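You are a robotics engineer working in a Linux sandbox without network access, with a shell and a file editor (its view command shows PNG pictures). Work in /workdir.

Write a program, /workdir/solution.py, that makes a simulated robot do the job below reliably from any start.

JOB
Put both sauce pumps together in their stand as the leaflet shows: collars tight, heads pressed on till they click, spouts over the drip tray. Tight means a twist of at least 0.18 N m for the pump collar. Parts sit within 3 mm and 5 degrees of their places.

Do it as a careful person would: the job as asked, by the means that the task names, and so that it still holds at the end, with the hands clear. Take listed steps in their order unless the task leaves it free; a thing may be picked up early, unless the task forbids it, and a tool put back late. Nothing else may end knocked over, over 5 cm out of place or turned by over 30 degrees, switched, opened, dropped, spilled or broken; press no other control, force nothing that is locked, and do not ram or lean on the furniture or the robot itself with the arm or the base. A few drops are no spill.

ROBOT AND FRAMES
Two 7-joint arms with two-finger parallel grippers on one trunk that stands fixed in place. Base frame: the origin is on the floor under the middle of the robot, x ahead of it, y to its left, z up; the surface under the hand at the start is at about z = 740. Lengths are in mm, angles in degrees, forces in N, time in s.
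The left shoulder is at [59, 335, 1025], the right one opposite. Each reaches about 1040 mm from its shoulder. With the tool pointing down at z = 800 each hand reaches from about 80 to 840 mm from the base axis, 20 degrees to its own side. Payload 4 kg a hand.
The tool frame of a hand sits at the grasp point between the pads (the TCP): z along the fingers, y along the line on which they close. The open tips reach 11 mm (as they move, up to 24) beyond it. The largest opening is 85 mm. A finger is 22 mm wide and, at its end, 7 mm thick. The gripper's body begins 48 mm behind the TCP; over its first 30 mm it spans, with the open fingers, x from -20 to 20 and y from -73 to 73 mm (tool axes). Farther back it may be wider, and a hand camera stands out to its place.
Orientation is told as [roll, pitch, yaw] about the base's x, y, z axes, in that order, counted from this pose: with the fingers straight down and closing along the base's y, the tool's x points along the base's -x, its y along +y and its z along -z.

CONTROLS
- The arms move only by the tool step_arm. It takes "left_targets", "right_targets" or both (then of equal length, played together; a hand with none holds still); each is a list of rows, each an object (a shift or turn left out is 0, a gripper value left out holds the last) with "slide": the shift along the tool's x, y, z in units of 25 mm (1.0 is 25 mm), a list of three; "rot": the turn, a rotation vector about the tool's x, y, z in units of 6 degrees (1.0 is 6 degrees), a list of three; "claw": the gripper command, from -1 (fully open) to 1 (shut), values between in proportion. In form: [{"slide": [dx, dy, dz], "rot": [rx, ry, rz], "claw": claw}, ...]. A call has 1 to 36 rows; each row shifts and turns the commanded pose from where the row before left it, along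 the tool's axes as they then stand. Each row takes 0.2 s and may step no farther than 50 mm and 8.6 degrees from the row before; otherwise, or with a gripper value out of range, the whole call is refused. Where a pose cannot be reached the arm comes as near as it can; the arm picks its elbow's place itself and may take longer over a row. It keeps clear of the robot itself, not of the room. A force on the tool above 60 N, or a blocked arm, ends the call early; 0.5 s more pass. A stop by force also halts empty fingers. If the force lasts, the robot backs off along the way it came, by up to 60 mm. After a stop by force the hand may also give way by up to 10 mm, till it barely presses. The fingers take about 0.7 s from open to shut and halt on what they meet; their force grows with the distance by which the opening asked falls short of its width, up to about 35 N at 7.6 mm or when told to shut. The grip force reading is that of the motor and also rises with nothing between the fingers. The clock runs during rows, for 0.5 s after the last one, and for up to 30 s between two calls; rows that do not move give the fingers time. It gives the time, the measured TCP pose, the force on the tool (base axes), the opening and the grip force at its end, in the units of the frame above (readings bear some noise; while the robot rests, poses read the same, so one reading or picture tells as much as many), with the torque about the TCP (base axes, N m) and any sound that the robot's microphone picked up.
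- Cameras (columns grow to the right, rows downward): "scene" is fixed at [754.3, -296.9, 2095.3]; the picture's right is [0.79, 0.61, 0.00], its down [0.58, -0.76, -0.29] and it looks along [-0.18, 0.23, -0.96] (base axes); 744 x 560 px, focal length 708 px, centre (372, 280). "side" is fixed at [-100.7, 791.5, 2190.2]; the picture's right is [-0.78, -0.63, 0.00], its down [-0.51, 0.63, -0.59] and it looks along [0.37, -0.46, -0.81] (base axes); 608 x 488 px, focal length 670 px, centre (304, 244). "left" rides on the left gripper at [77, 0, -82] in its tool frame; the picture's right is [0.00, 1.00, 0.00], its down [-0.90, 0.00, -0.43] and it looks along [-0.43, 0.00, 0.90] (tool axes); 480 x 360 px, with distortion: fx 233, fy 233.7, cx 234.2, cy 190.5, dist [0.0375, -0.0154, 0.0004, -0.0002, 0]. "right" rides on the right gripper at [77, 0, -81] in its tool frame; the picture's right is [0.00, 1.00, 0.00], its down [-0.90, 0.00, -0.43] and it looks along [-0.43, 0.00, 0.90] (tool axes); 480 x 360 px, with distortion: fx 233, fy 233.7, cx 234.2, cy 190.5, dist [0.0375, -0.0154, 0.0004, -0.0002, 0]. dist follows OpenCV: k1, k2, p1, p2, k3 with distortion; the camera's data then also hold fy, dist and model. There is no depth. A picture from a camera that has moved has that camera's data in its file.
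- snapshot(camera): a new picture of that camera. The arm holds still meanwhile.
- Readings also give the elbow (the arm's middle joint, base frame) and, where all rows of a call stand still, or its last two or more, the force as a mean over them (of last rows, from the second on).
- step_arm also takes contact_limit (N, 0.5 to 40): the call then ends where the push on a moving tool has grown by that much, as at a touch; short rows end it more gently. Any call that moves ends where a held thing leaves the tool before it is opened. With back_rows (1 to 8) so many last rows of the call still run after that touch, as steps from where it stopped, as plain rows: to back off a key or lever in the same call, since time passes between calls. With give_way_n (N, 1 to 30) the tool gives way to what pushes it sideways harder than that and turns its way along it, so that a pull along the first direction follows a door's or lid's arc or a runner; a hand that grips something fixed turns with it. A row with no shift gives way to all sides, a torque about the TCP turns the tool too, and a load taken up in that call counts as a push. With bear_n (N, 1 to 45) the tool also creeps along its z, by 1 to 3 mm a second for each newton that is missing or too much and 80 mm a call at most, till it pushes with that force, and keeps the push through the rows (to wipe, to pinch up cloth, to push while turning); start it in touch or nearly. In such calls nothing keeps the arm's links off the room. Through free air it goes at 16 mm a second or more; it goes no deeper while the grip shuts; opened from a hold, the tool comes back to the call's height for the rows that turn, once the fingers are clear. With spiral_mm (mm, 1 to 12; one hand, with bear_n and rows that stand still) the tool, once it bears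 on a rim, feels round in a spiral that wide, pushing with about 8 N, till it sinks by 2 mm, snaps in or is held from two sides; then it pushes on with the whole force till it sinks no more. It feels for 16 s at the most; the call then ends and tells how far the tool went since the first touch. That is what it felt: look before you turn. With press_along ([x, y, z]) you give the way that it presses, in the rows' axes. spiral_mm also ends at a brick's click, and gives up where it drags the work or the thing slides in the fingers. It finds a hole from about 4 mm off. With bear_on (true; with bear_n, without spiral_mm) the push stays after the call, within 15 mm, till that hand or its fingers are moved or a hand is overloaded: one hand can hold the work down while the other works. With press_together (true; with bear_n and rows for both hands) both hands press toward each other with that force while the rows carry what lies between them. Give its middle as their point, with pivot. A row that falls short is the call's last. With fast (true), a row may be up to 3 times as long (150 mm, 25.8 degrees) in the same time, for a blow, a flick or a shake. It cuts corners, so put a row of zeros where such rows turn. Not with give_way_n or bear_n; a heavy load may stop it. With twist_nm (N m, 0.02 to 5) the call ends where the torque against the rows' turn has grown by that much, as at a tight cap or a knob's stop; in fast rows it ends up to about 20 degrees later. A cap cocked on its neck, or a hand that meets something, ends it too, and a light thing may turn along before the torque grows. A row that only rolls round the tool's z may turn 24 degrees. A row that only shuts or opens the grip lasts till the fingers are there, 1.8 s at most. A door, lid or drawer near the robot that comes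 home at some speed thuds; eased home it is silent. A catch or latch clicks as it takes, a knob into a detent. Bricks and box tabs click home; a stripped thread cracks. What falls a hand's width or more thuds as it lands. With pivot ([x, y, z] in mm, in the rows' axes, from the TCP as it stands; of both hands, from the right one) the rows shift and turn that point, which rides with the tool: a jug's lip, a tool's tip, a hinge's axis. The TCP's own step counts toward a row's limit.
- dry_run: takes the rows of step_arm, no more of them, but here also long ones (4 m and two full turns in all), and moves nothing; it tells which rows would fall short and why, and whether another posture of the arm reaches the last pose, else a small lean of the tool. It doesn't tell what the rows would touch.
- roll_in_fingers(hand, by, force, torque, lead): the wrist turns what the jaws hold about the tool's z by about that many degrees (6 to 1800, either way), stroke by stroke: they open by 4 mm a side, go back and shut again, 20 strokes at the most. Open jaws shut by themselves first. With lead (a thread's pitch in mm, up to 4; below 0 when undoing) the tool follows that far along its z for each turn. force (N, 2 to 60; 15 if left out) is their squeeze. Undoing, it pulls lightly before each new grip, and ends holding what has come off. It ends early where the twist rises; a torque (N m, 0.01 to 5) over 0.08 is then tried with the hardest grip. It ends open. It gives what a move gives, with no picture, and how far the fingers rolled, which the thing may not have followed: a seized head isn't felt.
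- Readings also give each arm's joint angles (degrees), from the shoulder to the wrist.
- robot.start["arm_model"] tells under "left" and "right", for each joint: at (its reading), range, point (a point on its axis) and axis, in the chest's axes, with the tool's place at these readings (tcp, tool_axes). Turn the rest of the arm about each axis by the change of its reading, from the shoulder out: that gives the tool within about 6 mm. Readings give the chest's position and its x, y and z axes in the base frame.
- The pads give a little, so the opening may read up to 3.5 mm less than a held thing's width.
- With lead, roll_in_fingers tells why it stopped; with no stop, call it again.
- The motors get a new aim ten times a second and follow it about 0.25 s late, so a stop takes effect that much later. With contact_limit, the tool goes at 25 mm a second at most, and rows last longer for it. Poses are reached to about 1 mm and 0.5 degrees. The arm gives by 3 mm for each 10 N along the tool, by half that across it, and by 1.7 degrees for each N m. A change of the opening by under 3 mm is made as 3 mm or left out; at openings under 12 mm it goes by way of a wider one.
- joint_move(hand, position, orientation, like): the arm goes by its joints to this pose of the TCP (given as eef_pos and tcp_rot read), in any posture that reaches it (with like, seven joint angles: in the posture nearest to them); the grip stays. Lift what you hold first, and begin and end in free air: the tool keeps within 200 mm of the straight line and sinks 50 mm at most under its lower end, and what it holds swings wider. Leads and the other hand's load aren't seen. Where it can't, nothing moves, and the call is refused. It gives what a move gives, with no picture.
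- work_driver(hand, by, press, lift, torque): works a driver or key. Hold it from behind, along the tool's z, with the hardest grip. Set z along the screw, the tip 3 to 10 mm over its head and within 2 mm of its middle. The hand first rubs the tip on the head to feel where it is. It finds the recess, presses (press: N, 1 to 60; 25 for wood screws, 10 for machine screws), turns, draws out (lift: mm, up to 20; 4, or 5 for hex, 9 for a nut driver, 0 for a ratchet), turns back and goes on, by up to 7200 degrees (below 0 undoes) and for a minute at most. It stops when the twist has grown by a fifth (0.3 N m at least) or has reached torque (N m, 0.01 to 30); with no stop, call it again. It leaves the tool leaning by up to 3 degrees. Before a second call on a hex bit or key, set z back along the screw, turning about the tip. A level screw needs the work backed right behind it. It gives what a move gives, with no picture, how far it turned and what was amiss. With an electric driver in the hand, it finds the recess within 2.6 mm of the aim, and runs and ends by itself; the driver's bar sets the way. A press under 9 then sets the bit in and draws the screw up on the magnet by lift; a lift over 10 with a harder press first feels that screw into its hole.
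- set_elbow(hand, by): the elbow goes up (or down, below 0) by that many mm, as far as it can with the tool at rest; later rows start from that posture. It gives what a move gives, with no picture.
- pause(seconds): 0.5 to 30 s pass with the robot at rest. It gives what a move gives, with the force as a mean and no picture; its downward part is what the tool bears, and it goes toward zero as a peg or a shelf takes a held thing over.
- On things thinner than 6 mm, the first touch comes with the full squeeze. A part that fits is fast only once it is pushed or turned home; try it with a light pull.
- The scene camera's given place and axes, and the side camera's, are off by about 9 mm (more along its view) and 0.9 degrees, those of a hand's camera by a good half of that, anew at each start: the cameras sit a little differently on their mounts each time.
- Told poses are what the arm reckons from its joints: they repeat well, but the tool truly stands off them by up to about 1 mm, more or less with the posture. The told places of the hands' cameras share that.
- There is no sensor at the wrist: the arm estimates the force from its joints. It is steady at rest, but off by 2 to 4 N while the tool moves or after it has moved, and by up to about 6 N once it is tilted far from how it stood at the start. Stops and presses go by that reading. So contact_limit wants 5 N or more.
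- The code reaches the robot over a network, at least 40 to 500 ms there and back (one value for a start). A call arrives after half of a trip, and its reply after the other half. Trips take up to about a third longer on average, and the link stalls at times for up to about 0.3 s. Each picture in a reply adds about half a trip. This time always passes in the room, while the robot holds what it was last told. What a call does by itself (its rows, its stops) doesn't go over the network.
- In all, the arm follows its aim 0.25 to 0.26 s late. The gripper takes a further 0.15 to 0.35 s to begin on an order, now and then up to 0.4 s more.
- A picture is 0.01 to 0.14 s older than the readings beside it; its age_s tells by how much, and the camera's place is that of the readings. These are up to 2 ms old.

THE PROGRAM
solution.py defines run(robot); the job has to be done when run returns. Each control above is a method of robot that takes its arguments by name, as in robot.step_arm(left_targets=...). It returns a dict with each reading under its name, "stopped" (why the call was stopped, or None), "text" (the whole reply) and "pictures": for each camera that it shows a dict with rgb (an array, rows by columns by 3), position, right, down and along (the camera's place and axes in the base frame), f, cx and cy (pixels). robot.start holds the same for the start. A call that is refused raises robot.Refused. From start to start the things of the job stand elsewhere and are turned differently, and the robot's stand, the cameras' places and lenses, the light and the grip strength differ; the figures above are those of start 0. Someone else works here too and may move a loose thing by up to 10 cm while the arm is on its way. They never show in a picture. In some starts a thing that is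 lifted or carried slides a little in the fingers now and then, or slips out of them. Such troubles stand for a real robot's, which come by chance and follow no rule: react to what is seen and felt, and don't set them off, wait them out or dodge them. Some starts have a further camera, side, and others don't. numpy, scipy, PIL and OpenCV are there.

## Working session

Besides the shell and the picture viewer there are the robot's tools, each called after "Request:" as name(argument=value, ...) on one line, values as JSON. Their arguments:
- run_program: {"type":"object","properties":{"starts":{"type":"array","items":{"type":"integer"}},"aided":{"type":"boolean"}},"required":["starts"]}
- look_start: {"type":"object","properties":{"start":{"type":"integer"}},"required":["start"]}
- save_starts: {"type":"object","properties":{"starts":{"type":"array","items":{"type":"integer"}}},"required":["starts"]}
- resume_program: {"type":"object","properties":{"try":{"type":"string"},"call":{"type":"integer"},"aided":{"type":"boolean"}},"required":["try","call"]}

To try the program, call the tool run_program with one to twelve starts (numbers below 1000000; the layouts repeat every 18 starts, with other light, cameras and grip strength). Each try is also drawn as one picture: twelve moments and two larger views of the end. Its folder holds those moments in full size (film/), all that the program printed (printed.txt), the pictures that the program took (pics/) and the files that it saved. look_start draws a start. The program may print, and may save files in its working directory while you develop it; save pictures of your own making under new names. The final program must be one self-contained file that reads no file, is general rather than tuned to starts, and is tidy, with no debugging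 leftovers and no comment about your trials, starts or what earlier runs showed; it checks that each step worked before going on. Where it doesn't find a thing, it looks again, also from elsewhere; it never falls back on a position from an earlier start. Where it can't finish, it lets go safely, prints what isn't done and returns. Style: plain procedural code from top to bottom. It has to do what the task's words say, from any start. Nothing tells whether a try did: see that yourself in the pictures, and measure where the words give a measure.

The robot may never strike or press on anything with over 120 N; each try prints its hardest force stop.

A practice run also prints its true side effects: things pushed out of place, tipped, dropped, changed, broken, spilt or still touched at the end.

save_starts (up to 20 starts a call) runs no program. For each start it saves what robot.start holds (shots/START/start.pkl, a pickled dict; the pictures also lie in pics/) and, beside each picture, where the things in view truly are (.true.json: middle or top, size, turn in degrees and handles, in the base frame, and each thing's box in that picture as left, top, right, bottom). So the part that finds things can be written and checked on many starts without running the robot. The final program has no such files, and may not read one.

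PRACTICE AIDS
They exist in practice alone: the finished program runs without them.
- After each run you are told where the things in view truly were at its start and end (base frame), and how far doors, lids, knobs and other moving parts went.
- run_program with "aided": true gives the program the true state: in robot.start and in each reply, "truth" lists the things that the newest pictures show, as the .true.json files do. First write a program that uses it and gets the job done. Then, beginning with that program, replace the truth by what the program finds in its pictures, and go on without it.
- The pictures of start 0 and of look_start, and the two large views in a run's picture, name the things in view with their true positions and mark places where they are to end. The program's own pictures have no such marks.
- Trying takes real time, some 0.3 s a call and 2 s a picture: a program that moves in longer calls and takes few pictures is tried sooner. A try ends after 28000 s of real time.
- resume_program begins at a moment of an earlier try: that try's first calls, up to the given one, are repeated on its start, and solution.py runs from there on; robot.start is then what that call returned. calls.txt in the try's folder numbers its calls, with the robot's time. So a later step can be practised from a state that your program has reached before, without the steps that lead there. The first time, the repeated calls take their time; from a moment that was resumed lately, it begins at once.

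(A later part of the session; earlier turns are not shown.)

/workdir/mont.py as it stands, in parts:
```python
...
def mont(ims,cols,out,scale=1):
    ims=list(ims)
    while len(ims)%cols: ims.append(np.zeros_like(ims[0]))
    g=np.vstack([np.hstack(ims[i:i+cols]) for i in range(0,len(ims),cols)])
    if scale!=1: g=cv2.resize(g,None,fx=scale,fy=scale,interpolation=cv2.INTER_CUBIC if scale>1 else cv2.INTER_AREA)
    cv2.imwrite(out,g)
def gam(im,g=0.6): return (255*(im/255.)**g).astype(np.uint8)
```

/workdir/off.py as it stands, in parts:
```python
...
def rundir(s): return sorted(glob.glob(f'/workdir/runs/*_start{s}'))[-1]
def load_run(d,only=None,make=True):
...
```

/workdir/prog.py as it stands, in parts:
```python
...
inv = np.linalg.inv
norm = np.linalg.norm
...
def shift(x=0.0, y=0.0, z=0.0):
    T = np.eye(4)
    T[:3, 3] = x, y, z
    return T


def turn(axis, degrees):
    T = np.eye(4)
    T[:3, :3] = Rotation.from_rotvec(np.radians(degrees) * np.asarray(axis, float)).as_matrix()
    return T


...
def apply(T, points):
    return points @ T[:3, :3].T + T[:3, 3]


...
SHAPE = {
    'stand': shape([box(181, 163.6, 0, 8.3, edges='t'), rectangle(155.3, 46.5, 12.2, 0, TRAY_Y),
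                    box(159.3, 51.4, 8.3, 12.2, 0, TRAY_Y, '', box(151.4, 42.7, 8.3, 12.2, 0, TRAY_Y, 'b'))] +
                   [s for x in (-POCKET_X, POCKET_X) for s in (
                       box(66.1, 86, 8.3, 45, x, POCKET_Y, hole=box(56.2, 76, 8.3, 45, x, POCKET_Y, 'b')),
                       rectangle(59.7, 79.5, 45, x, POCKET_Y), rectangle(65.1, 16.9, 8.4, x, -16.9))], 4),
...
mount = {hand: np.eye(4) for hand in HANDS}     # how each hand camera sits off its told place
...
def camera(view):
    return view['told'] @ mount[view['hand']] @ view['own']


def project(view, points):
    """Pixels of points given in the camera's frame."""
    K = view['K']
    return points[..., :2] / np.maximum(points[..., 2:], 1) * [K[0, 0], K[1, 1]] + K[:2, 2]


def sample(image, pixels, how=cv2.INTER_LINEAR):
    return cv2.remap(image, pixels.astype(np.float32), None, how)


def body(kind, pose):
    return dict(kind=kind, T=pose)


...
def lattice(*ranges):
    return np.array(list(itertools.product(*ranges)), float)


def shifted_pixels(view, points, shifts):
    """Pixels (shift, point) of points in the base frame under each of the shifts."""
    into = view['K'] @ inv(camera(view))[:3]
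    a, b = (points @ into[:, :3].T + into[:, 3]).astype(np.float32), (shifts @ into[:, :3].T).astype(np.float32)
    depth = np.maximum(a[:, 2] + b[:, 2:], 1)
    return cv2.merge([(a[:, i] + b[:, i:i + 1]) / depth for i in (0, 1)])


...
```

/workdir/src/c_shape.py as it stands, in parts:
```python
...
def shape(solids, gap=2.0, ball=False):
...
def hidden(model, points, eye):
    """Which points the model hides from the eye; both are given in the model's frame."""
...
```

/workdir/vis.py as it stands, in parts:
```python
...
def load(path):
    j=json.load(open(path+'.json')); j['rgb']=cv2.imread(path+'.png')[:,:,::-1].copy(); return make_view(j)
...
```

```bash
cd /workdir && cat dev.py rec.py off.py t1.py t5.py mont.py
```

```text
# ======== development wrapper
import pickle, time as _time
_run = run
LOG = []
def _wrap(rb):
    class W:
        start = rb.start
        Refused = rb.Refused
        def __getattr__(self, name):
            def f(**kw):
                r = getattr(rb, name)(**kw)
                LOG.append((name, kw, {k: ({c: {a: b for a, b in p.items() if a != 'rgb'} for c, p in v.items()} if k == 'pictures' else v) for k, v in r.items()}))
                return r
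            return f
    return W()
def run(rb):
    t0 = _time.time()
    LOG.append(('start', {}, {k: v for k, v in rb.start.items() if k != 'pictures'}))
    try:
        _run(_wrap(rb))
    finally:
        pickle.dump(LOG, open('log.pkl', 'wb'))
        print('real', round(_time.time() - t0), 'cpu', round(_time.process_time()), 'calls', len(LOG))
def camera_over(x, y, z, yaw, lean):
    """Tool pose with the camera at a point; lean 25.5 makes it look straight down."""
    return shift(x, y, z) @ turn(Z, yaw) @ turn(Y, lean) @ DOWN @ shift(-77, 0, 82)


def go(hand, T):
    s = move(hand, *sweep(hand, aim[hand], T))
    e = motion(inv(T) @ tool(hand))
    w, st, f = forearm(hand, T[:3, 3], T[:3, 2])
    q = reading[hand + '_joint angles']
    e0 = np.array(reading[hand + '_elbow'])
    keep_elbow_up(hand)
    e1 = np.array(reading[hand + '_elbow'])
    print(hand, T[:3, 3].round(), 'err', norm(e[:3]).round(1), norm(e[3:]).round(1), 'roll', round(wrist_roll(hand, T)), q[6] * SIDE[hand], 'bend', round(angle(f, T[:3, 2])), q[5], 'elb', (e0 - w + 314.5 * f).round(), (e1 - w + 314.5 * f).round() if norm(e1 - e0) > 0 else '', s or '', file=open('moves.txt', 'a'))
    if s: print(hand, s)


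def run(rb):
    global robot
    robot = rb
    reading.update(rb.start)
    for h in HANDS:
        aim[h] = tool(h)
        keep_elbow_up(h)
    st = np.array([t for t in rb.start['truth'] if 'stand' in t['name']][0]['centre'])
    park = lambda h: camera_over(430, 330 * SIDE[h], 1100, 180, 0)
    go('right', park('right'))
    for h in HANDS:
        s = SIDE[h]
        go(h, camera_over(540, 10 * s, 1100, 180, 20)); rb.snapshot(camera=h)
        for roll, z in ((-110 * s, 930), (0, 900), (110 * s, 930)):
            go(h, pose_with_roll(h, np.r_[st[:2], z], -Z, roll) @ shift(-20)); rb.snapshot(camera=h)
        for x, y, yaw, lean in ((600, 170, 180, 25), (600, 320, 180, 25), (580, 300, -90 * s, 22), (420, 300, -90 * s, 22), (340, 250, 180, 10), (430, 160, 180, 18)):
            go(h, camera_over(x, y * s, 1040, yaw, lean)); rb.snapshot(camera=h)
        go(h, park(h))
    rb.snapshot(camera='scene')
    if st[1] < -30:
        T = pose_with_roll('right', np.array([480, -420, 930.]), np.array([0, -.8, -.6]), 0)
        call('step_arm', right_targets=[{'claw': 1}])
        go('right', T)
        print(move('right', shift(0, -200) @ T, contact_limit=5)[:60], 'tip', (tool('right') @ shift(0, 0, 24))[:3, 3].round(), tool('right')[:3, :2].T.round(1))
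        move('right', T)
# offline helpers: load program pieces and recorded runs
import glob,pickle,json,time,sys,os
src=''.join(open(f).read()+'\n' for f in sorted(glob.glob('/workdir/src/*.py')))
open('/workdir/prog.py','w').write(src)
import prog as P
from prog import *
from mont import mont,gam
KIND={'pump stand':'stand','jar lid':'lid','pump barrel':'barrel','valve ball':'ball','pump plunger':'plunger','pump collar':'collar','pump head':'head','drip tray':'tray','strawberry jar':'strawberry jar','chocolate jar':'chocolate jar'}
MID={'stand':(0,0,22.5),'lid':(0,0,12),'barrel':(0,0,46.5),'ball':(0,0,0),'plunger':(0,0,51),'collar':(0,0,13.3),'head':(0,-36,13.3),'tray':(0,0,9.5),'strawberry jar':(0,0,39),'chocolate jar':(0,0,39)}
def rundir(s): return sorted(glob.glob(f'/workdir/runs/*_start{s}'))[-1]
def load_run(d,only=None,make=True):
    L=pickle.load(open(d+'/log.pkl','rb')); files=[f for f in sorted(glob.glob(d+'/pics/*.png')) if not os.path.basename(f).startswith('000')]
    views=[];i=0;truth={}
    for n,k,r in L:
        if n=='snapshot':
            f=files[i]; i+=1; h=k['camera']
            if h in HANDS and (only is None or only(i-1)):
                p=dict(r['pictures'][h]); p['rgb']=cv2.imread(f)[:,:,::-1].copy()
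                v=make_view(p,h,P.tool(h),P.reading[h+'_width']); v['file']=f; v['truth']=r.get('truth'); views.append(v)
        elif n!='dry_run': P.reading.update(r)
        for t in r.get('truth',[]):
            if t['name'] in KIND: truth[(t['name'],t['centre'][1]>0 and 'stand' not in t['name'])]=t
    return views,list(truth.values())
def truth_body(t):
    k=KIND[t['name']]; b=body(k,shift(*t['centre'])@turn(Z,t['yaw'])@shift(*(-np.array(MID[k])))); b['truth']=t
    if k=='stand': b['T'][2,3]=740
    return b
def draw(view,things,scale=2,g=.6,others=()):
    im=cv2.resize(gam(view['rgb'][:,:,::-1],g),None,fx=scale,fy=scale,interpolation=cv2.INTER_CUBIC)
    for t in things:
        _,uv,_=visible_edges(view,t,others)
        for u,v in (uv+.5)*scale-.5: cv2.circle(im,(int(u*8),int(v*8)),5,(0,255,0),-1,cv2.LINE_AA,3)
    return im
def crop(view,thing,size=240,scale=3,others=(),g=.6,things=None):
    im=draw(view,things or [thing],scale,g,others); c=project(view,apply(inv(camera(view))@thing['T'],SHAPE[thing['kind']]['inside'].mean(0)))
    return cv2.getRectSubPix(im,(size,size),tuple(float(x) for x in c*scale))
np.set_printoptions(suppress=True,linewidth=200,precision=2)
from off import *
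out={}
for s in range(36,54):
    V,tr=load_run(rundir(s)); t0=time.time()
    for h in HANDS: mount[h]=np.eye(4)
    st=truth_body([t for t in tr if 'stand' in t['name']][0]); T0=st['T'].copy()
    SV=V[0:4]+V[10:14]
    s0=[align_on(st,v) for v in SV]
    calibrate(SV,[st],[[20,20,.5,.2,.2,5]],[1,1,1,.7,.7,.7])
    sup=[fit(body('stand',st['T']),[v],[.7],[.001]*6) for v in SV]
    print(s,motion(mount['left']),motion(mount['right']),'stand',motion(inv(T0)@st['T'])[[0,1,2,5]],np.round([min(s0),min(sup)],2),np.sqrt(np.mean([motion(v['own'])**2 for v in SV],0)),round(time.time()-t0,1))
    out[s]=(dict(mount),st['T'])
pickle.dump(out,open('cal.pkl','wb'))
from off import *
C=pickle.load(open('cal.pkl','rb')); out={}; col={}
for s in range(36,54):
    V,tr=load_run(rundir(s)); mount.update(C[s][0]); B=[body('stand',C[s][1])]; B[0]['truth']=None
    for t in tr:
        if 'stand' in t['name']: continue
        side=0 if t['centre'][1]>0 else 10; VV=V[side+4:side+10]; best=None
        for az in (range(0,360,30) if t['tilt'] else [0]):
            b=truth_body(t); c=np.array(t['centre'])
            b['T']=shift(*c)@turn(apply(turn(Z,az),X),t['tilt'])@shift(*-c)@b['T']; h=b['T']
            sp=fit(b,VV,(1.5,1,1,.7),[1,1,1,3,3,1])
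            if best is None or sp>best[0]: best=(sp,b)
        best[1]['support']=best[0]; B.append(best[1])
    print(s,' '.join(f"{b['kind'][:3]}{b['support']:.2f}" for b in B[1:]))
    out[s]=B
    for o in (0,10):
        L=np.log(np.vstack([v['rgb'][:230:4,::4].reshape(-1,3) for v in V[o:o+10]])+4.)
        w=(L[:,0]-L[:,1]>.1)&(L[:,1]-L[:,2]>.25)&(L[:,1]>3.6); wood=np.median(L[w]-L[w,1:2],0)+np.median(L[w,1])
        rel=lambda l:(l-wood)@np.array([[1,0,0],[-1,-1,1],[0,1,0]])
        col.setdefault('wood',[]).append(rel(L[w][::50]))
        m=(rel(L)[:,0]<-.38)&(rel(L)[:,2]>-.7); col.setdefault('mat',[]).append(rel(L[m][::50]))
        col.setdefault('ref',[]).append(np.exp(wood))
        for v in V[o+1:o+10]:
            sm=np.log(cv2.GaussianBlur(v['rgb'].astype(np.float32),(0,0),1)+4)
            for b in B:
                p=apply(b['T'],SHAPE[b['kind']]['inside']); uv=project(v,apply(inv(camera(v)),p)); k=(uv>2).all(1)&(uv<[477,225]).all(1)
                for q in B:
                    if q is not b and k.any(): k[k]=~hidden(SHAPE[q['kind']],apply(inv(q['T']),p[k]),apply(inv(q['T']),camera(v)[:3,3]))
                if k.any(): col.setdefault(b['kind'],[]).append(rel(sample(sm,uv[k][None])[0]))
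pickle.dump(out,open('bodies.pkl','wb')); pickle.dump(col,open('col.pkl','wb'))
print(np.array(col.pop('ref')).T.round())
ims=[]
for k,v in col.items():
    v=np.vstack(v); row=[]
    for j,(lo,hi) in ((1,(-1,2)),(2,(-3,1.5))):
        H=np.histogram2d(v[:,j],v[:,0],(150,150),((lo,hi),(-2,1.6)))[0][::-1]; im=cv2.applyColorMap((255*(H/H.max())**.4).astype(np.uint8),cv2.COLORMAP_INFERNO); im=cv2.resize(im,None,fx=2,fy=2,interpolation=0)
        for a in np.arange(-2,1.6,.5): cv2.line(im,(int((a+2)/3.6*300),0),(int((a+2)/3.6*300),300),(255,255,255) if a==0 else (70,70,70))
        for a in np.arange(lo,hi,.5): cv2.line(im,(0,int((hi-a)/(hi-lo)*300)),(300,int((hi-a)/(hi-lo)*300)),(255,255,255) if a==0 else (70,70,70))
        cv2.putText(im,k+(' b' if j==1 else ' l'),(3,14),0,.5,(0,255,0)); ims.append(im)
    print(k,np.percentile(v,[5,25,50,75,95],axis=0).T.round(2).tolist())
mont(ims,6,'v/a.png')
import cv2,glob,numpy as np,sys
def mont(ims,cols,out,scale=1):
    ims=list(ims)
    while len(ims)%cols: ims.append(np.zeros_like(ims[0]))
    g=np.vstack([np.hstack(ims[i:i+cols]) for i in range(0,len(ims),cols)])
    if scale!=1: g=cv2.resize(g,None,fx=scale,fy=scale,interpolation=cv2.INTER_CUBIC if scale>1 else cv2.INTER_AREA)
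    cv2.imwrite(out,g)
def gam(im,g=0.6): return (255*(im/255.)**g).astype(np.uint8)
```

```bash
cd /workdir && cat > t6.py <<'E'
from off import *
V,tr=load_run(rundir(37))
rm=[gam(v['rgb'][:,:,::-1],.8) for v in V[:1]+V[2:3]+V[4:10]+V[10:11]+V[14:17]]
mont(rm,4,'v/a.png')
print(tr[0]); print([ (t['name'],t['centre'],t['tilt']) for t in tr])
E
rm -f v/a.png; python t6.py
```

```text
{'name': 'pump stand', 'centre': [482.0, -4.0, 762.0], 'size': [184.0, 166.0, 45.0], 'yaw': -21.0, 'tilt': 0, 'foot_top_z': [740.0, 785.0]}
[('pump stand', [482.0, -4.0, 762.0], 0), ('strawberry jar', [595.0, 313.0, 789.0], 0), ('jar lid', [476.0, 385.0, 754.0], 5), ('pump barrel', [655.0, 156.0, 753.0], 87), ('valve ball', [318.0, 193.0, 757.0], 0), ('pump plunger', [507.0, 301.0, 801.0], 0), ('chocolate jar', [619.0, -333.0, 787.0], 13), ('jar lid', [523.0, -239.0, 762.0], 0), ('pump barrel', [589.0, -216.0, 796.0], 0), ('valve ball', [375.0, -308.0, 757.0], 0), ('pump plunger', [435.0, -241.0, 801.0], 0), ('drip tray', [300.0, -291.0, 759.0], 0), ('pump collar', [458.0, 147.0, 763.0], 0), ('pump head', [315.0, 290.0, 763.0], 0), ('pump collar', [380.0, -180.0, 763.0], 0), ('pump head', [440.0, -391.0, 753.0], 0)]
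```

View /workdir/v/a.png

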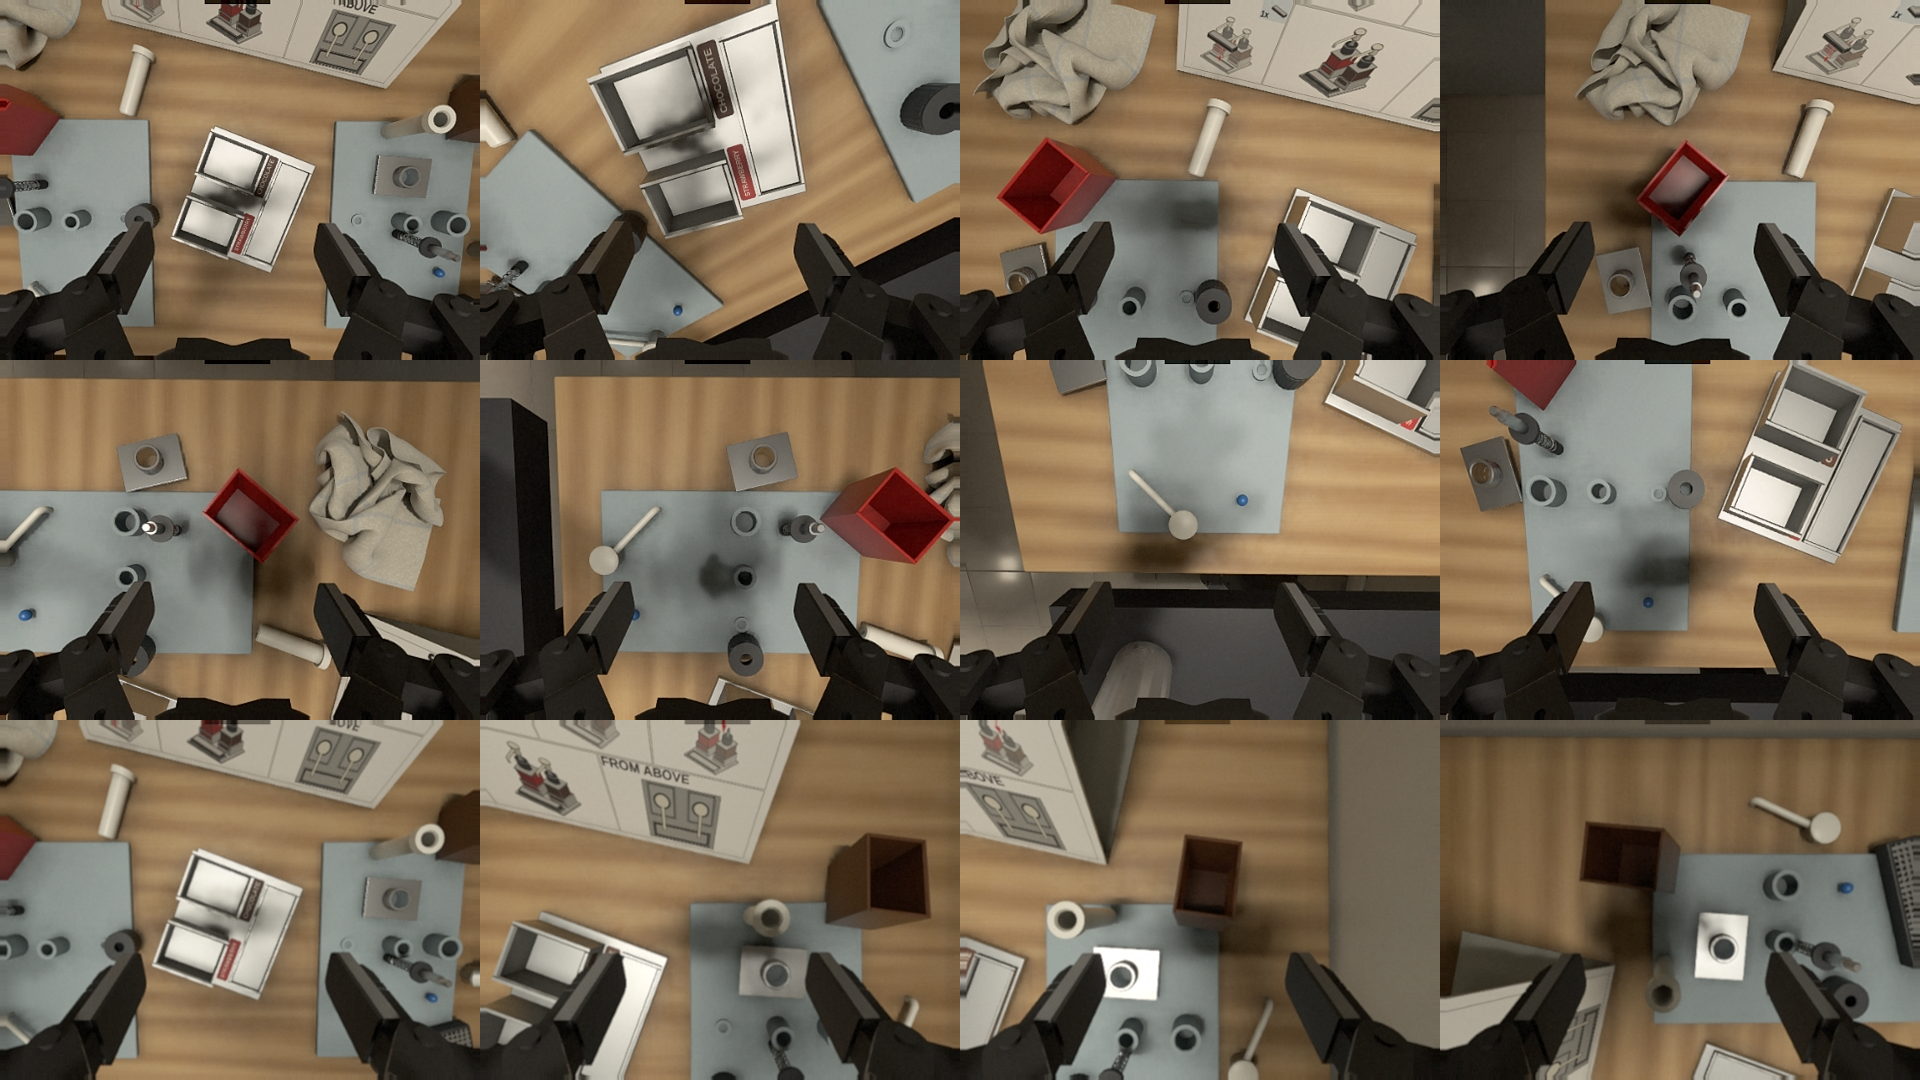

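View /workdir/start0/pics/000_scene.png

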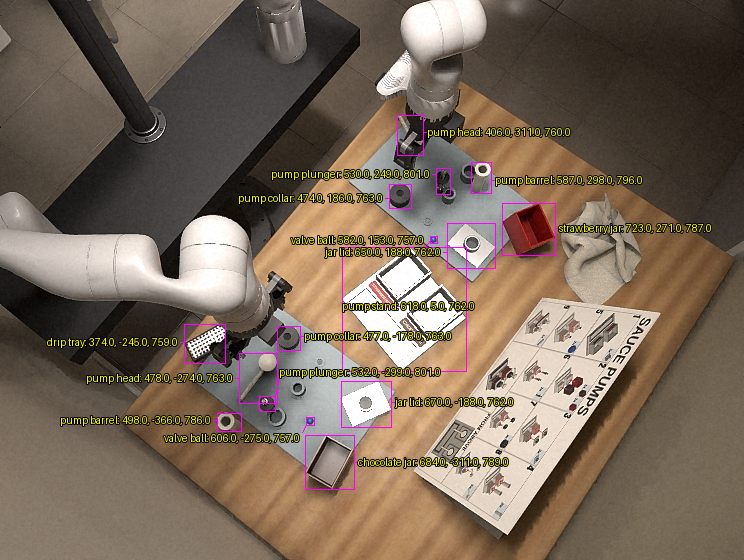

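```bash
cd /workdir && cat > t7.py <<'E'
from off import *
C=pickle.load(open('cal.pkl','rb')); BB=pickle.load(open('bodies.pkl','rb')); col=pickle.load(open('col.pkl','rb'))
col['mat']=[]
for s in range(36,54):
    V,tr=load_run(rundir(s)); mount.update(C[s][0]); B=BB[s]; row=[]
    for o in (0,10):
        L=np.log(np.vstack([v['rgb'][:230:4,::4].reshape(-1,3) for v in V[o:o+10]])+4.)
        w=(L[:,0]-L[:,1]>.1)&(L[:,1]-L[:,2]>.25)&(L[:,1]>3.6); wood=np.median(L[w]-L[w,1:2],0)+np.median(L[w,1])
        rel=lambda l:(l-wood)@np.array([[1,0,0],[-1,-1,1],[0,1,0]])
        sy=1 if o==0 else -1
        p=lattice(np.arange(400,520,4),sy*np.arange(220,290,4),[750]); m=[];st=[]
        for v in V[o+1:o+10]:
            sm=np.log(cv2.GaussianBlur(v['rgb'].astype(np.float32),(0,0),1)+4)
            uv=project(v,apply(inv(camera(v)),p)); k=(uv>2).all(1)&(uv<[477,225]).all(1)
            for q in B:
                if k.any(): k[k]=~hidden(SHAPE[q['kind']],apply(inv(q['T']),p[k]),apply(inv(q['T']),camera(v)[:3,3]))
            if k.any(): m.append(rel(sample(sm,uv[k][None])[0]))
            pp=apply(B[0]['T'],SHAPE['stand']['inside']); uv=project(v,apply(inv(camera(v)),pp)); k=(uv>2).all(1)&(uv<[477,225]).all(1)
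            if k.any(): st.append(rel(sample(sm,uv[k][None])[0]))
        m=np.vstack(m); col['mat'].append(m); row+=[np.exp(wood).round(),np.median(m,0),np.median(np.vstack(st),0)]
    print(s,*row)
pickle.dump(col,open('col.pkl','wb'))
v=np.vstack(col['mat']); print(np.percentile(v,[5,25,50,75,95],axis=0).T.round(2).tolist())
E
python t7.py
```

```text
36 [133. 108.  74.] [-0.32  0.38  0.15] [-0.24  0.33  0.14] [135. 103.  69.] [-0.32  0.37  0.15] [-0.24  0.33  0.26]
37 [139. 106.  69.] [-0.32  0.38  0.14] [-0.23  0.33  0.17] [120.  92.  60.] [-0.32  0.38  0.08] [-0.24  0.34  0.29]
38 [139. 114.  82.] [-0.32  0.37  0.12] [-0.23  0.34  0.26] [130. 105.  72.] [-0.32  0.38  0.21] [-0.24  0.34  0.34]
39 [157. 123.  83.] [-0.31  0.38  0.12] [-0.23  0.34  0.22] [142. 111.  76.] [-0.32  0.38  0.08] [-0.24  0.34  0.36]
40 [114.  89.  60.] [-0.33  0.38  0.16] [-0.24  0.34  0.32] [126.  99.  67.] [-0.32  0.38  0.17] [-0.24  0.35  0.42]
41 [151. 121.  86.] [-0.31  0.37  0.13] [-0.23  0.33  0.26] [123.  97.  69.] [-0.32  0.37  0.13] [-0.23  0.33  0.29]
42 [140. 107.  72.] [-0.32  0.38  0.09] [-0.24  0.33  0.22] [107.  81.  50.] [-0.32  0.38  0.03] [-0.24  0.34  0.37]
43 [132. 101.  67.] [-0.32  0.38  0.15] [-0.24  0.34  0.2 ] [117.  90.  60.] [-0.33  0.39  0.13] [-0.24  0.35  0.44]
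44 [127.  96.  66.] [-0.32  0.38 -0.07] [-0.24  0.34  0.27] [133. 103.  71.] [-0.33  0.38  0.19] [-0.24  0.35  0.4 ]
45 [128. 105.  77.] [-0.32  0.37  0.04] [-0.23  0.33  0.15] [120.  95.  69.] [-0.32  0.37  0.04] [-0.23  0.33  0.38]
46 [137. 106.  71.] [-0.32  0.38  0.2 ] [-0.23  0.34  0.13] [142. 110.  72.] [-0.32  0.38  0.12] [-0.24  0.34  0.36]
47 [169. 131.  90.] [-0.31  0.37  0.19] [-0.23  0.33  0.31] [129.  99.  67.] [-0.32  0.38  0.07] [-0.24  0.34  0.4 ]
48 [134. 105.  77.] [-0.33  0.38  0.11] [-0.24  0.33  0.31] [123.  97.  71.] [-0.33  0.38  0.12] [-0.24  0.34  0.39]
49 [127.  99.  70.] [-0.32  0.37 -0.06] [-0.23  0.33  0.15] [133. 105.  73.] [-0.32  0.37  0.12] [-0.23  0.33  0.41]
50 [140. 109.  75.] [-0.32  0.37  0.2 ] [-0.23  0.32  0.2 ] [112.  87.  59.] [-0.32  0.38  0.26] [-0.24  0.33  0.32]
51 [136. 105.  73.] [-0.32  0.38  0.08] [-0.24  0.34  0.21] [147. 111.  74.] [-0.32  0.38  0.09] [-0.23  0.34  0.32]
52 [137. 104.  71.] [-0.32  0.37  0.06] [-0.23  0.33  0.27] [121.  95.  64.] [-0.32  0.37  0.18] [-0.24  0.34  0.41]
53 [132.  98.  62.] [-0.32  0.39  0.21] [-0.23  0.34  0.2 ] [110.  79.  50.] [-0.32  0.39  0.13] [-0.24  0.35  0.39]
[[-0.34, -0.33, -0.32, -0.32, -0.3], [0.35, 0.37, 0.38, 0.38, 0.39], [-0.74, -0.1, 0.13, 0.26, 0.38]]
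```

```bash
cd /workdir && cat > src/e_find.py <<'E'

# ---------------------------------------------------------------- colours

# Each material's red against green, blue against green and brightness, as logarithms and
# relative to the wood of the table; then the spreads of the three.
PAINTS = {
    'wood': [(0, 0, 0, 0.04, 0.07, 0.4)],
    'mat': [(-0.32, 0.38, 0, 0.022, 0.022, 0.45)],
    'grey': [(-0.235, 0.335, -0.3, 0.022, 0.025, 0.9), (-0.235, 0.33, -1.7, 0.06, 0.06, 0.5)],
    'cream': [(-0.21, 0.28, 0.25, 0.025, 0.03, 0.45)],
    'red': [(1.3, 0.35, -1.9, 0.45, 0.25, 0.7), (0.3, 0.33, -0.7, 0.3, 0.07, 0.5)],
    'brown': [(0.33, -0.08, -1.5, 0.14, 0.12, 0.6), (-0.03, 0.2, -0.8, 0.1, 0.07, 0.4)],
    'blue': [(-0.75, 0.85, -0.5, 0.22, 0.2, 0.5)],
}
wood = {}       # the table's colour in each camera


def balance_white(view):
    light = np.log(view['rgb'][:230:2, ::2].reshape(-1, 3) + 4.0)
    red, green, blue = light.T
    light = light[(red - green > 0.1) & (green - blue > 0.25) & (green > 3.6)]
    wood[view['hand']] = np.median(light - light[:, 1:2], 0) + np.median(light[:, 1])


def paints(view):
    """For each material, how likely each pixel shows it (at half size)."""
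    if 'paints' not in view:
        light = np.log(cv2.pyrDown(view['rgb'].astype(np.float32)) + 4) - wood[view['hand']]
        tint = light @ np.array([[1, 0, 0], [-1, -1, 1], [0, 1, 0]])
        likely = {name: sum((1 + (((tint - row[:3]) / row[3:]) ** 2).sum(2) / 4) ** -4 / np.prod(row[3:]) for row in rows)
                  for name, rows in PAINTS.items()}
        total = sum(likely.values())
        view['paints'] = {name: (p / total).astype(np.float32) for name, p in likely.items()}
    return view['paints']
E
cat > t8.py <<'E'
from off import *
COL={'wood':(60,140,200),'mat':(200,200,0),'grey':(90,90,90),'cream':(255,255,255),'red':(0,0,255),'brown':(0,40,90),'blue':(255,0,0)}
ims=[]
for s,i in ((37,5),(37,16),(42,17),(53,15),(53,7),(47,6),(40,19),(50,15)):
    V,tr=load_run(rundir(s)); balance_white(V[0]); balance_white(V[10]); v=V[i]; t0=time.time(); p=paints(v); t=time.time()-t0
    ims+=[gam(v['rgb'][:,:,::-1],.7),cv2.resize(sum(p[k][...,None]*np.array(c) for k,c in COL.items()).astype(np.uint8),None,fx=2,fy=2)]
print(t); mont(ims,4,'v/a.png')
E
rm -f v/a.png; python t8.py
```

```text
0.015778064727783203
```

View /workdir/v/a.png

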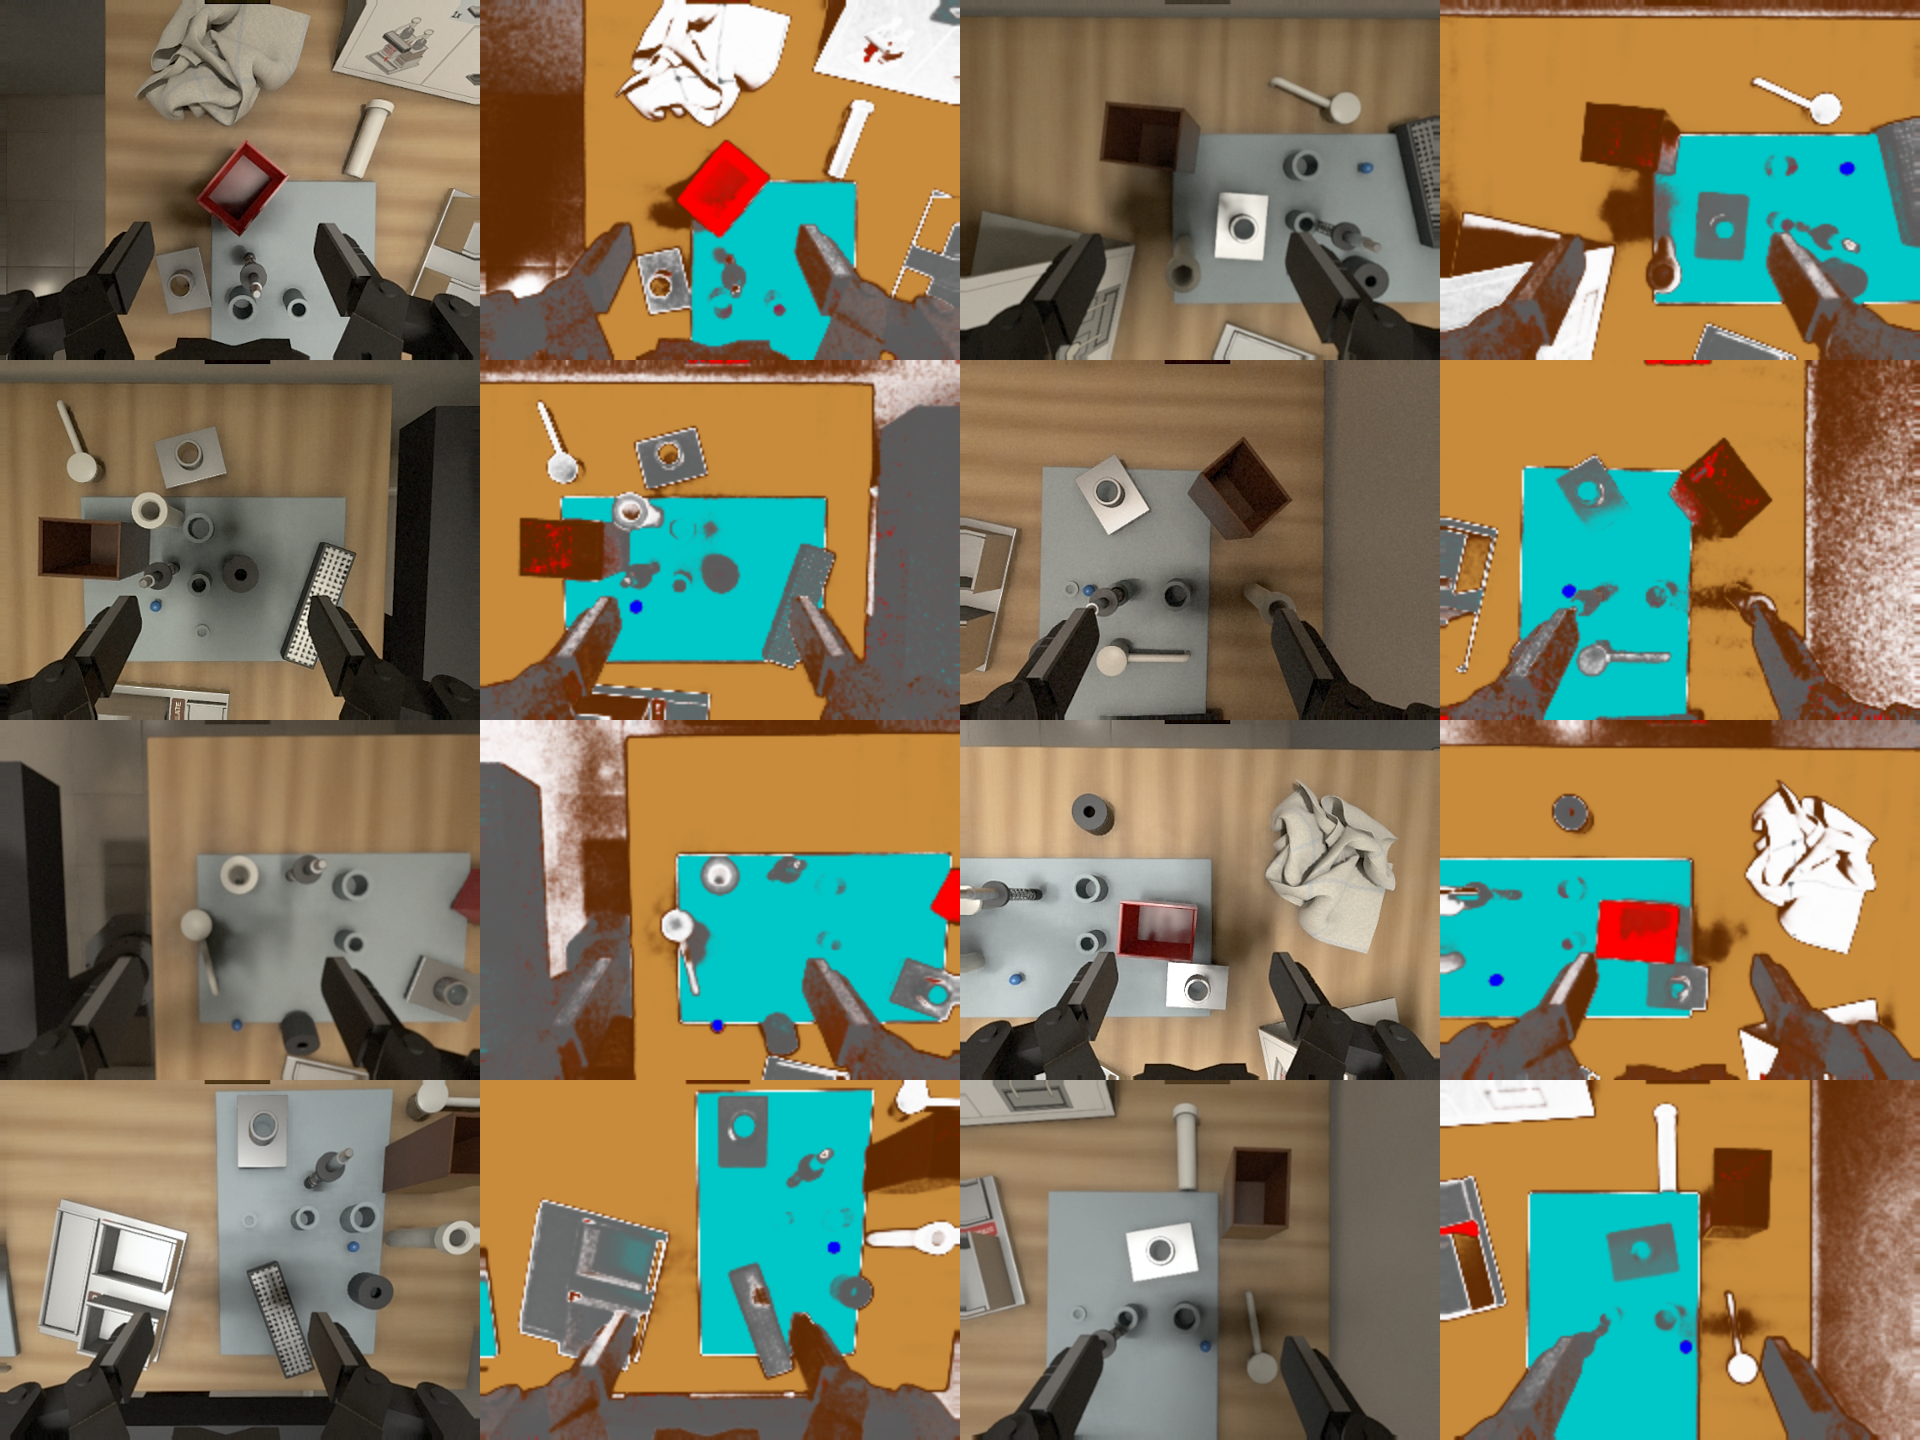

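```bash
cd /workdir && python - <<'E'
import json,glob,collections
d=collections.defaultdict(list)
for s in range(18):
    seen={}
    for f in glob.glob(f'shots/{s}/pics/*.true.json'):
        j=json.load(open(f)); j=j if isinstance(j,list) else j.get('things',j)
        for t in j:
            seen[(t['name'],tuple(t['centre']))]=t
    for t in seen.values():
        if t.get('tilt'): d[t['name']].append((s,t['tilt']))
        elif 'barrel' in t['name'] or 'plunger' in t['name'] or 'ball' in t['name']: d['z '+t['name']].append(t['centre'][2])
for k,v in d.items(): print(k,v if k[0]!='z' else collections.Counter(v))
print(set(t['name'] for t in seen.values()))
E
```

```text
strawberry jar [(0, 11), (9, 14), (10, 16), (16, 12), (17, 9)]
z pump barrel Counter({796.0: 26, 786.0: 8})
z valve ball Counter({757.0: 26, 747.0: 9})
z pump plunger Counter({801.0: 30, 791.0: 6})
pump head [(0, 7), (2, 7), (4, 7), (5, 7), (9, 7), (10, 7), (10, 7), (11, 7), (13, 7)]
jar lid [(1, 5), (5, 3), (9, 3), (12, 15), (13, 8)]
pump barrel [(1, 87), (14, 87)]
chocolate jar [(1, 13), (3, 10), (4, 9), (13, 16), (15, 8), (16, 8), (17, 10)]
drip tray [(2, 12), (3, 8), (10, 21)]
pump collar [(5, 27), (6, 21), (7, 22), (9, 16), (13, 22), (17, 26)]
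valve ball [(12, 73)]
{'pump stand', 'pump plunger', 'pump collar', 'chocolate jar', 'pump head', 'drip tray', 'valve ball', 'strawberry jar', 'pump barrel', 'jar lid'}
```

```bash
cd /workdir && python - <<'E'
s=open('src/e_find.py').read()
s=s[:s.index('def paints(view)')]+'''def paints(view):
    """For each material, how likely each pixel shows it (at half size); 'any' is 0 where the hand is in the way."""
    if 'paints' not in view:
        light = np.log(cv2.pyrDown(view['rgb'].astype(np.float32)) + 4) - wood[view['hand']]
        tint = light @ np.array([[1, 0, 0], [-1, -1, 1], [0, 1, 0]])
        likely = {name: sum((1 + (((tint - row[:3]) / row[3:]) ** 2).sum(2) / 4) ** -4 / np.prod(row[3:]) for row in rows)
                  for name, rows in PAINTS.items()}
        free = np.ones(light.shape[:2], np.float32)
        free[:3] = 0
        for solid in view['fingers']['solids']:
            corners = apply(inv(camera(view)) @ view['tool'] @ solid['T'], solid['half'] * lattice(*[(-1, 1)] * 3))
            cv2.fillConvexPoly(free, cv2.convexHull(np.int32(project(view, corners) / 2)), 0)
        total = sum(likely.values())
        view['paints'] = {name: (free * p / total).astype(np.float32) for name, p in likely.items()}
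        view['paints'].update(any=free, pale=view['paints']['grey'] + view['paints']['cream'])
    return view['paints']


def paint_share(views, paint, points, shifts):
    """For each shift and point, the share of the views that show this material there."""
    found, seen = 0, 0.2
    for view in views:
        pixels = shifted_pixels(view, points, shifts) / 2
        found = found + sample(paints(view)[paint], pixels)
        seen = seen + sample(paints(view)['any'], pixels)
    return found / seen


# ---------------------------------------------------------------- finding things

# Each kind's material, the turn about its z that changes nothing, and the ways it can lie (turns about x and y).
KINDS = {
    'stand': ('pale', 360, [(0, 0)]),
    'left mat': ('mat', 360, [(0, 0)]),
    'right mat': ('mat', 360, [(0, 0)]),
    'strawberry jar': ('red', 180, [(0, 0), (90, 0), (0, 90), (180, 0)]),
    'chocolate jar': ('brown', 180, [(0, 0), (90, 0), (0, 90), (180, 0)]),
    'tray': ('pale', 180, [(0, 0), (90, 0), (180, 0)]),
    'lid': ('pale', 180, [(0, 0), (180, 0)]),
    'head': ('pale', 360, [(0, 0), (180, 0), (0, 76), (0, -76)]),
    'barrel': ('pale', 0, [(0, 0), (87, 0), (180, 0)]),
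    'collar': ('pale', 0, [(0, 0), (90, 0), (180, 0)]),
    'plunger': ('pale', 0, [(0, 0), (84, 0)]),
    'ball': ('blue', 0, [(0, 0)]),
}
CELL = 5.0


def middle(thing):
    return apply(thing['T'], SHAPE[thing['kind']]['inside'].mean(0))


def bulk(thing):
    return apply(thing['T'], SHAPE[thing['kind']]['bulk'])


def resting(kind, rest):
    """The pose of a thing that lies in this way with its middle over the origin."""
    thing = body(kind, turn(X, rest[0]) @ turn(Y, rest[1]))
    return shift(*-middle(thing)[:2], -bulk(thing)[:, 2].min()) @ thing['T']


def surroundings(thing):
    """Points just beside a thing, as seen from above."""
    inside = apply(thing['T'], SHAPE[thing['kind']]['inside'])
    footprint = cKDTree(bulk(thing)[:, :2])
    points = np.vstack([bulk(thing)[::3] + 11 * turn(Z, a)[:3, 0] for a in range(0, 360, 45)])
    points = points[footprint.query(points[:, :2])[0] > 8]
    return inside, points[np.linspace(0, len(points) - 1, 60).astype(int)]


def guesses(kind, rests, volume, corner, count):
    """The poses at which the kind's form best fills a volume of its material."""
    found = []
    margin = 44
    padded = np.pad(volume, ((0, 0), (margin, margin), (margin, margin)))
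    _, rows, columns = volume.shape
    for rest in rests:
        pose = resting(kind, rest)
        inside, beside = surroundings(body(kind, pose))
        period = KINDS[kind][1] if rest[0] % 180 == rest[1] == 0 else 360
        radius = min(norm(inside[:, :2], axis=1).max(), 110)
        for yaw in np.linspace(0, period, 1 + int(np.radians(period) * radius / 7), endpoint=False):
            score = np.zeros((rows, columns), np.float32)
            for points, weight in ((inside, 1 / 60), (beside, -0.6 / 60)):
                cells = np.rint(apply(turn(Z, yaw), points) / CELL).astype(int) + [margin, margin, 0]
                score += weight * sum(padded[min(k, len(volume) - 1), i:i + rows, j:j + columns] for i, j, k in cells)
            for i, j in np.argwhere((score >= cv2.dilate(score, np.ones((5, 5)))) & (score > max(0.2, 0.6 * score.max()))):
                place = corner + CELL * np.array([i, j, 0])
                found.append((score[i, j], body(kind, shift(*place) @ turn(Z, yaw) @ pose)))
    kept = []
    for score, thing in sorted(found, key=lambda f: -f[0]):
        points = apply(thing['T'], SHAPE[kind]['inside'])
        if all(norm(points - other, axis=1).mean() > 13 for _, other in kept):
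            kept.append((thing, points))
            thing['colour'] = score
            if len(kept) == count:
                break
    return [thing for thing, _ in kept]
'''
open('src/e_find.py','w').write(s)
E
cat > t9.py <<'E'
from off import *
C=pickle.load(open('cal.pkl','rb')); BB=pickle.load(open('bodies.pkl','rb'))
def dist(a,b):
    p=apply(a['T'],SHAPE[a['kind']]['inside']); return cKDTree(bulk(b)).query(p)[0].mean()+0*norm(middle(a)-middle(b)), norm((middle(a)-middle(b))[:2])
for s in range(36,54):
    V,tr=load_run(rundir(s)); mount.update(C[s][0]); B=BB[s]; balance_white(V[0]); balance_white(V[10]); t0=time.time(); txt=''
    for o,sy in ((0,1),(10,-1)):
        VV=V[o+4:o+10]; corner=np.array([230,30 if sy>0 else -520,745.])
        xs=np.arange(115)*CELL; ys=np.arange(99)*CELL; zs=np.arange(22)*CELL
        pts=corner+lattice([0],ys,[0]); sh=lattice(zs,xs,[0])[:,[1,2,0]]
        vol={p:paint_share(VV,p,pts,sh).reshape(22,115,99) for p in ('pale','red','brown','blue')}
        for b in B[1:]:
            if middle(b)[1]*sy<0: continue
            k=b['kind']; rests=KINDS[k][2][:2 if k=='barrel' else 1]
            G=guesses(k,rests,vol[KINDS[k][0]],corner,30)
            r=[i for i,g in enumerate(G) if dist(g,b)[1]<12 and dist(g,b)[0]<7]
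            txt+=f" {k[:3]}"+(f"{r[0]}/{G[r[0]]['colour']:.2f}/{dist(G[r[0]],b)[1]:.0f}" if r else '---')
    print(s,txt,round(time.time()-t0,1))
E
python t9.py
```

```text
36  str0/0.64/6 lid0/0.79/6 bar0/0.74/2 bal0/0.66/2 plu0/0.69/2 col0/0.68/1 hea0/0.83/6 cho--- lid1/0.77/5 bar19/0.61/4 bal0/0.62/2 plu0/0.71/3 tra1/0.76/3 col0/0.67/3 hea0/0.91/2 0.8
37  str0/0.64/2 lid2/0.75/2 bar0/0.78/2 bal0/0.68/3 plu1/0.65/4 col0/0.68/3 hea0/0.85/1 cho0/0.67/10 lid4/0.72/4 bar--- bal0/0.71/4 plu1/0.63/3 tra0/0.79/5 col0/0.70/2 hea0/0.82/1 0.8
38  str0/0.70/3 lid2/0.76/5 bar3/0.69/2 bal0/0.69/1 plu1/0.64/2 col0/0.62/6 hea0/0.82/2 cho0/0.54/4 lid0/0.78/4 bar13/0.60/2 bal0/0.71/1 plu12/0.49/1 tra0/0.79/6 col3/0.61/4 hea0/0.90/2 0.8
39  str0/0.67/3 lid2/0.70/5 bar22/0.62/1 bal0/0.70/1 plu0/0.67/2 col0/0.68/2 hea0/0.89/3 cho0/0.63/6 lid0/0.77/2 bar29/0.57/2 bal0/0.62/2 plu0/0.66/4 tra0/0.76/6 col0/0.68/3 hea0/0.90/3 0.7
40  str0/0.66/2 lid1/0.78/3 bar8/0.67/2 bal0/0.74/1 plu2/0.63/3 col1/0.62/5 hea0/0.75/2 cho0/0.54/7 lid0/0.73/3 bar8/0.68/1 bal0/0.66/2 plu0/0.66/3 tra0/0.77/2 col1/0.66/3 hea0/0.81/3 0.8
41  str0/0.67/2 lid3/0.71/5 bar13/0.63/2 bal0/0.64/2 plu0/0.76/1 col0/0.65/3 hea0/0.85/3 cho0/0.58/4 lid0/0.80/2 bar3/0.69/4 bal0/0.68/2 plu--- tra0/0.78/5 col0/0.68/3 hea0/0.89/3 0.8
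42  str0/0.71/1 lid7/0.66/10 bar11/0.62/2 bal0/0.68/2 plu3/0.58/2 col1/0.55/3 hea0/0.89/3 cho2/0.41/4 lid0/0.77/1 bar--- bal0/0.69/4 plu4/0.57/0 tra1/0.65/4 col0/0.66/2 hea0/0.80/4 0.8
43  str0/0.72/2 lid1/0.76/4 bar3/0.69/1 bal0/0.64/3 plu0/0.75/3 col1/0.61/4 hea0/0.92/1 cho0/0.48/2 lid10/0.69/5 bar4/0.69/1 bal0/0.38/2 plu6/0.57/5 tra0/0.77/3 col0/0.69/2 hea0/0.91/2 0.8
44  str0/0.70/2 lid2/0.75/5 bar20/0.59/1 bal0/0.62/2 plu0/0.60/2 col0/0.64/5 hea0/0.73/3 cho0/0.52/5 lid1/0.78/2 bar11/0.66/1 bal0/0.71/1 plu6/0.56/1 tra0/0.84/5 col0/0.69/2 hea0/0.77/3 0.8
45  str2/0.62/8 lid0/0.78/2 bar4/0.65/1 bal0/0.61/2 plu0/0.64/4 col0/0.63/3 hea0/0.85/2 cho4/0.41/5 lid0/0.74/2 bar--- bal0/0.71/0 plu24/0.51/2 tra0/0.80/2 col0/0.70/2 hea0/0.90/1 0.8
46  str0/0.68/2 lid4/0.73/4 bar8/0.64/1 bal0/0.70/2 plu1/0.63/3 col0/0.66/4 hea0/0.83/2 cho0/0.56/4 lid5/0.66/2 bar--- bal0/0.65/3 plu17/0.44/4 tra2/0.65/3 col0/0.69/1 hea0/0.84/3 0.8
47  str0/0.71/1 lid1/0.74/4 bar7/0.63/2 bal0/0.67/4 plu1/0.68/2 col0/0.63/5 hea0/0.75/7 cho0/0.51/3 lid1/0.76/2 bar10/0.65/2 bal0/0.69/3 plu10/0.53/3 tra0/0.77/2 col0/0.68/2 hea0/0.81/5 0.8
48  str0/0.69/2 lid--- bar8/0.66/3 bal0/0.59/3 plu0/0.71/3 col0/0.66/3 hea0/0.80/3 cho1/0.46/2 lid0/0.78/1 bar--- bal0/0.73/2 plu0/0.65/3 tra0/0.76/7 col0/0.67/4 hea0/0.91/2 0.8
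49  str0/0.73/2 lid0/0.75/5 bar--- bal0/0.62/4 plu0/0.62/2 col6/0.50/4 hea--- cho0/0.67/9 lid2/0.72/3 bar5/0.67/1 bal0/0.58/1 plu0/0.70/1 tra0/0.85/5 col0/0.68/2 hea0/0.80/5 0.8
50  str1/0.60/3 lid2/0.77/1 bar16/0.63/0 bal0/0.62/2 plu0/0.67/2 col0/0.64/3 hea0/0.84/2 cho0/0.61/7 lid0/0.79/1 bar0/0.79/3 bal0/0.73/3 plu0/0.65/3 tra0/0.79/2 col0/0.65/2 hea0/0.80/1 0.8
51  str0/0.76/0 lid4/0.73/4 bar--- bal0/0.42/2 plu3/0.59/4 col4/0.56/6 hea0/0.89/3 cho0/0.62/6 lid13/0.63/5 bar--- bal0/0.59/2 plu0/0.70/2 tra2/0.72/4 col0/0.68/2 hea0/0.90/1 0.8
52  str0/0.66/9 lid8/0.57/6 bar1/0.66/3 bal0/0.76/1 plu0/0.72/1 col0/0.67/2 hea0/0.85/2 cho0/0.59/4 lid0/0.80/5 bar0/0.78/2 bal0/0.75/2 plu2/0.63/4 tra0/0.77/4 col0/0.68/2 hea0/0.75/4 0.8
53  str1/0.60/8 lid0/0.75/6 bar0/0.72/1 bal0/0.58/4 plu1/0.62/2 col0/0.62/3 hea0/0.86/4 cho0/0.62/2 lid0/0.69/6 bar--- bal0/0.73/3 plu0/0.62/3 tra0/0.73/2 col0/0.65/1 hea0/0.91/1 0.7
```

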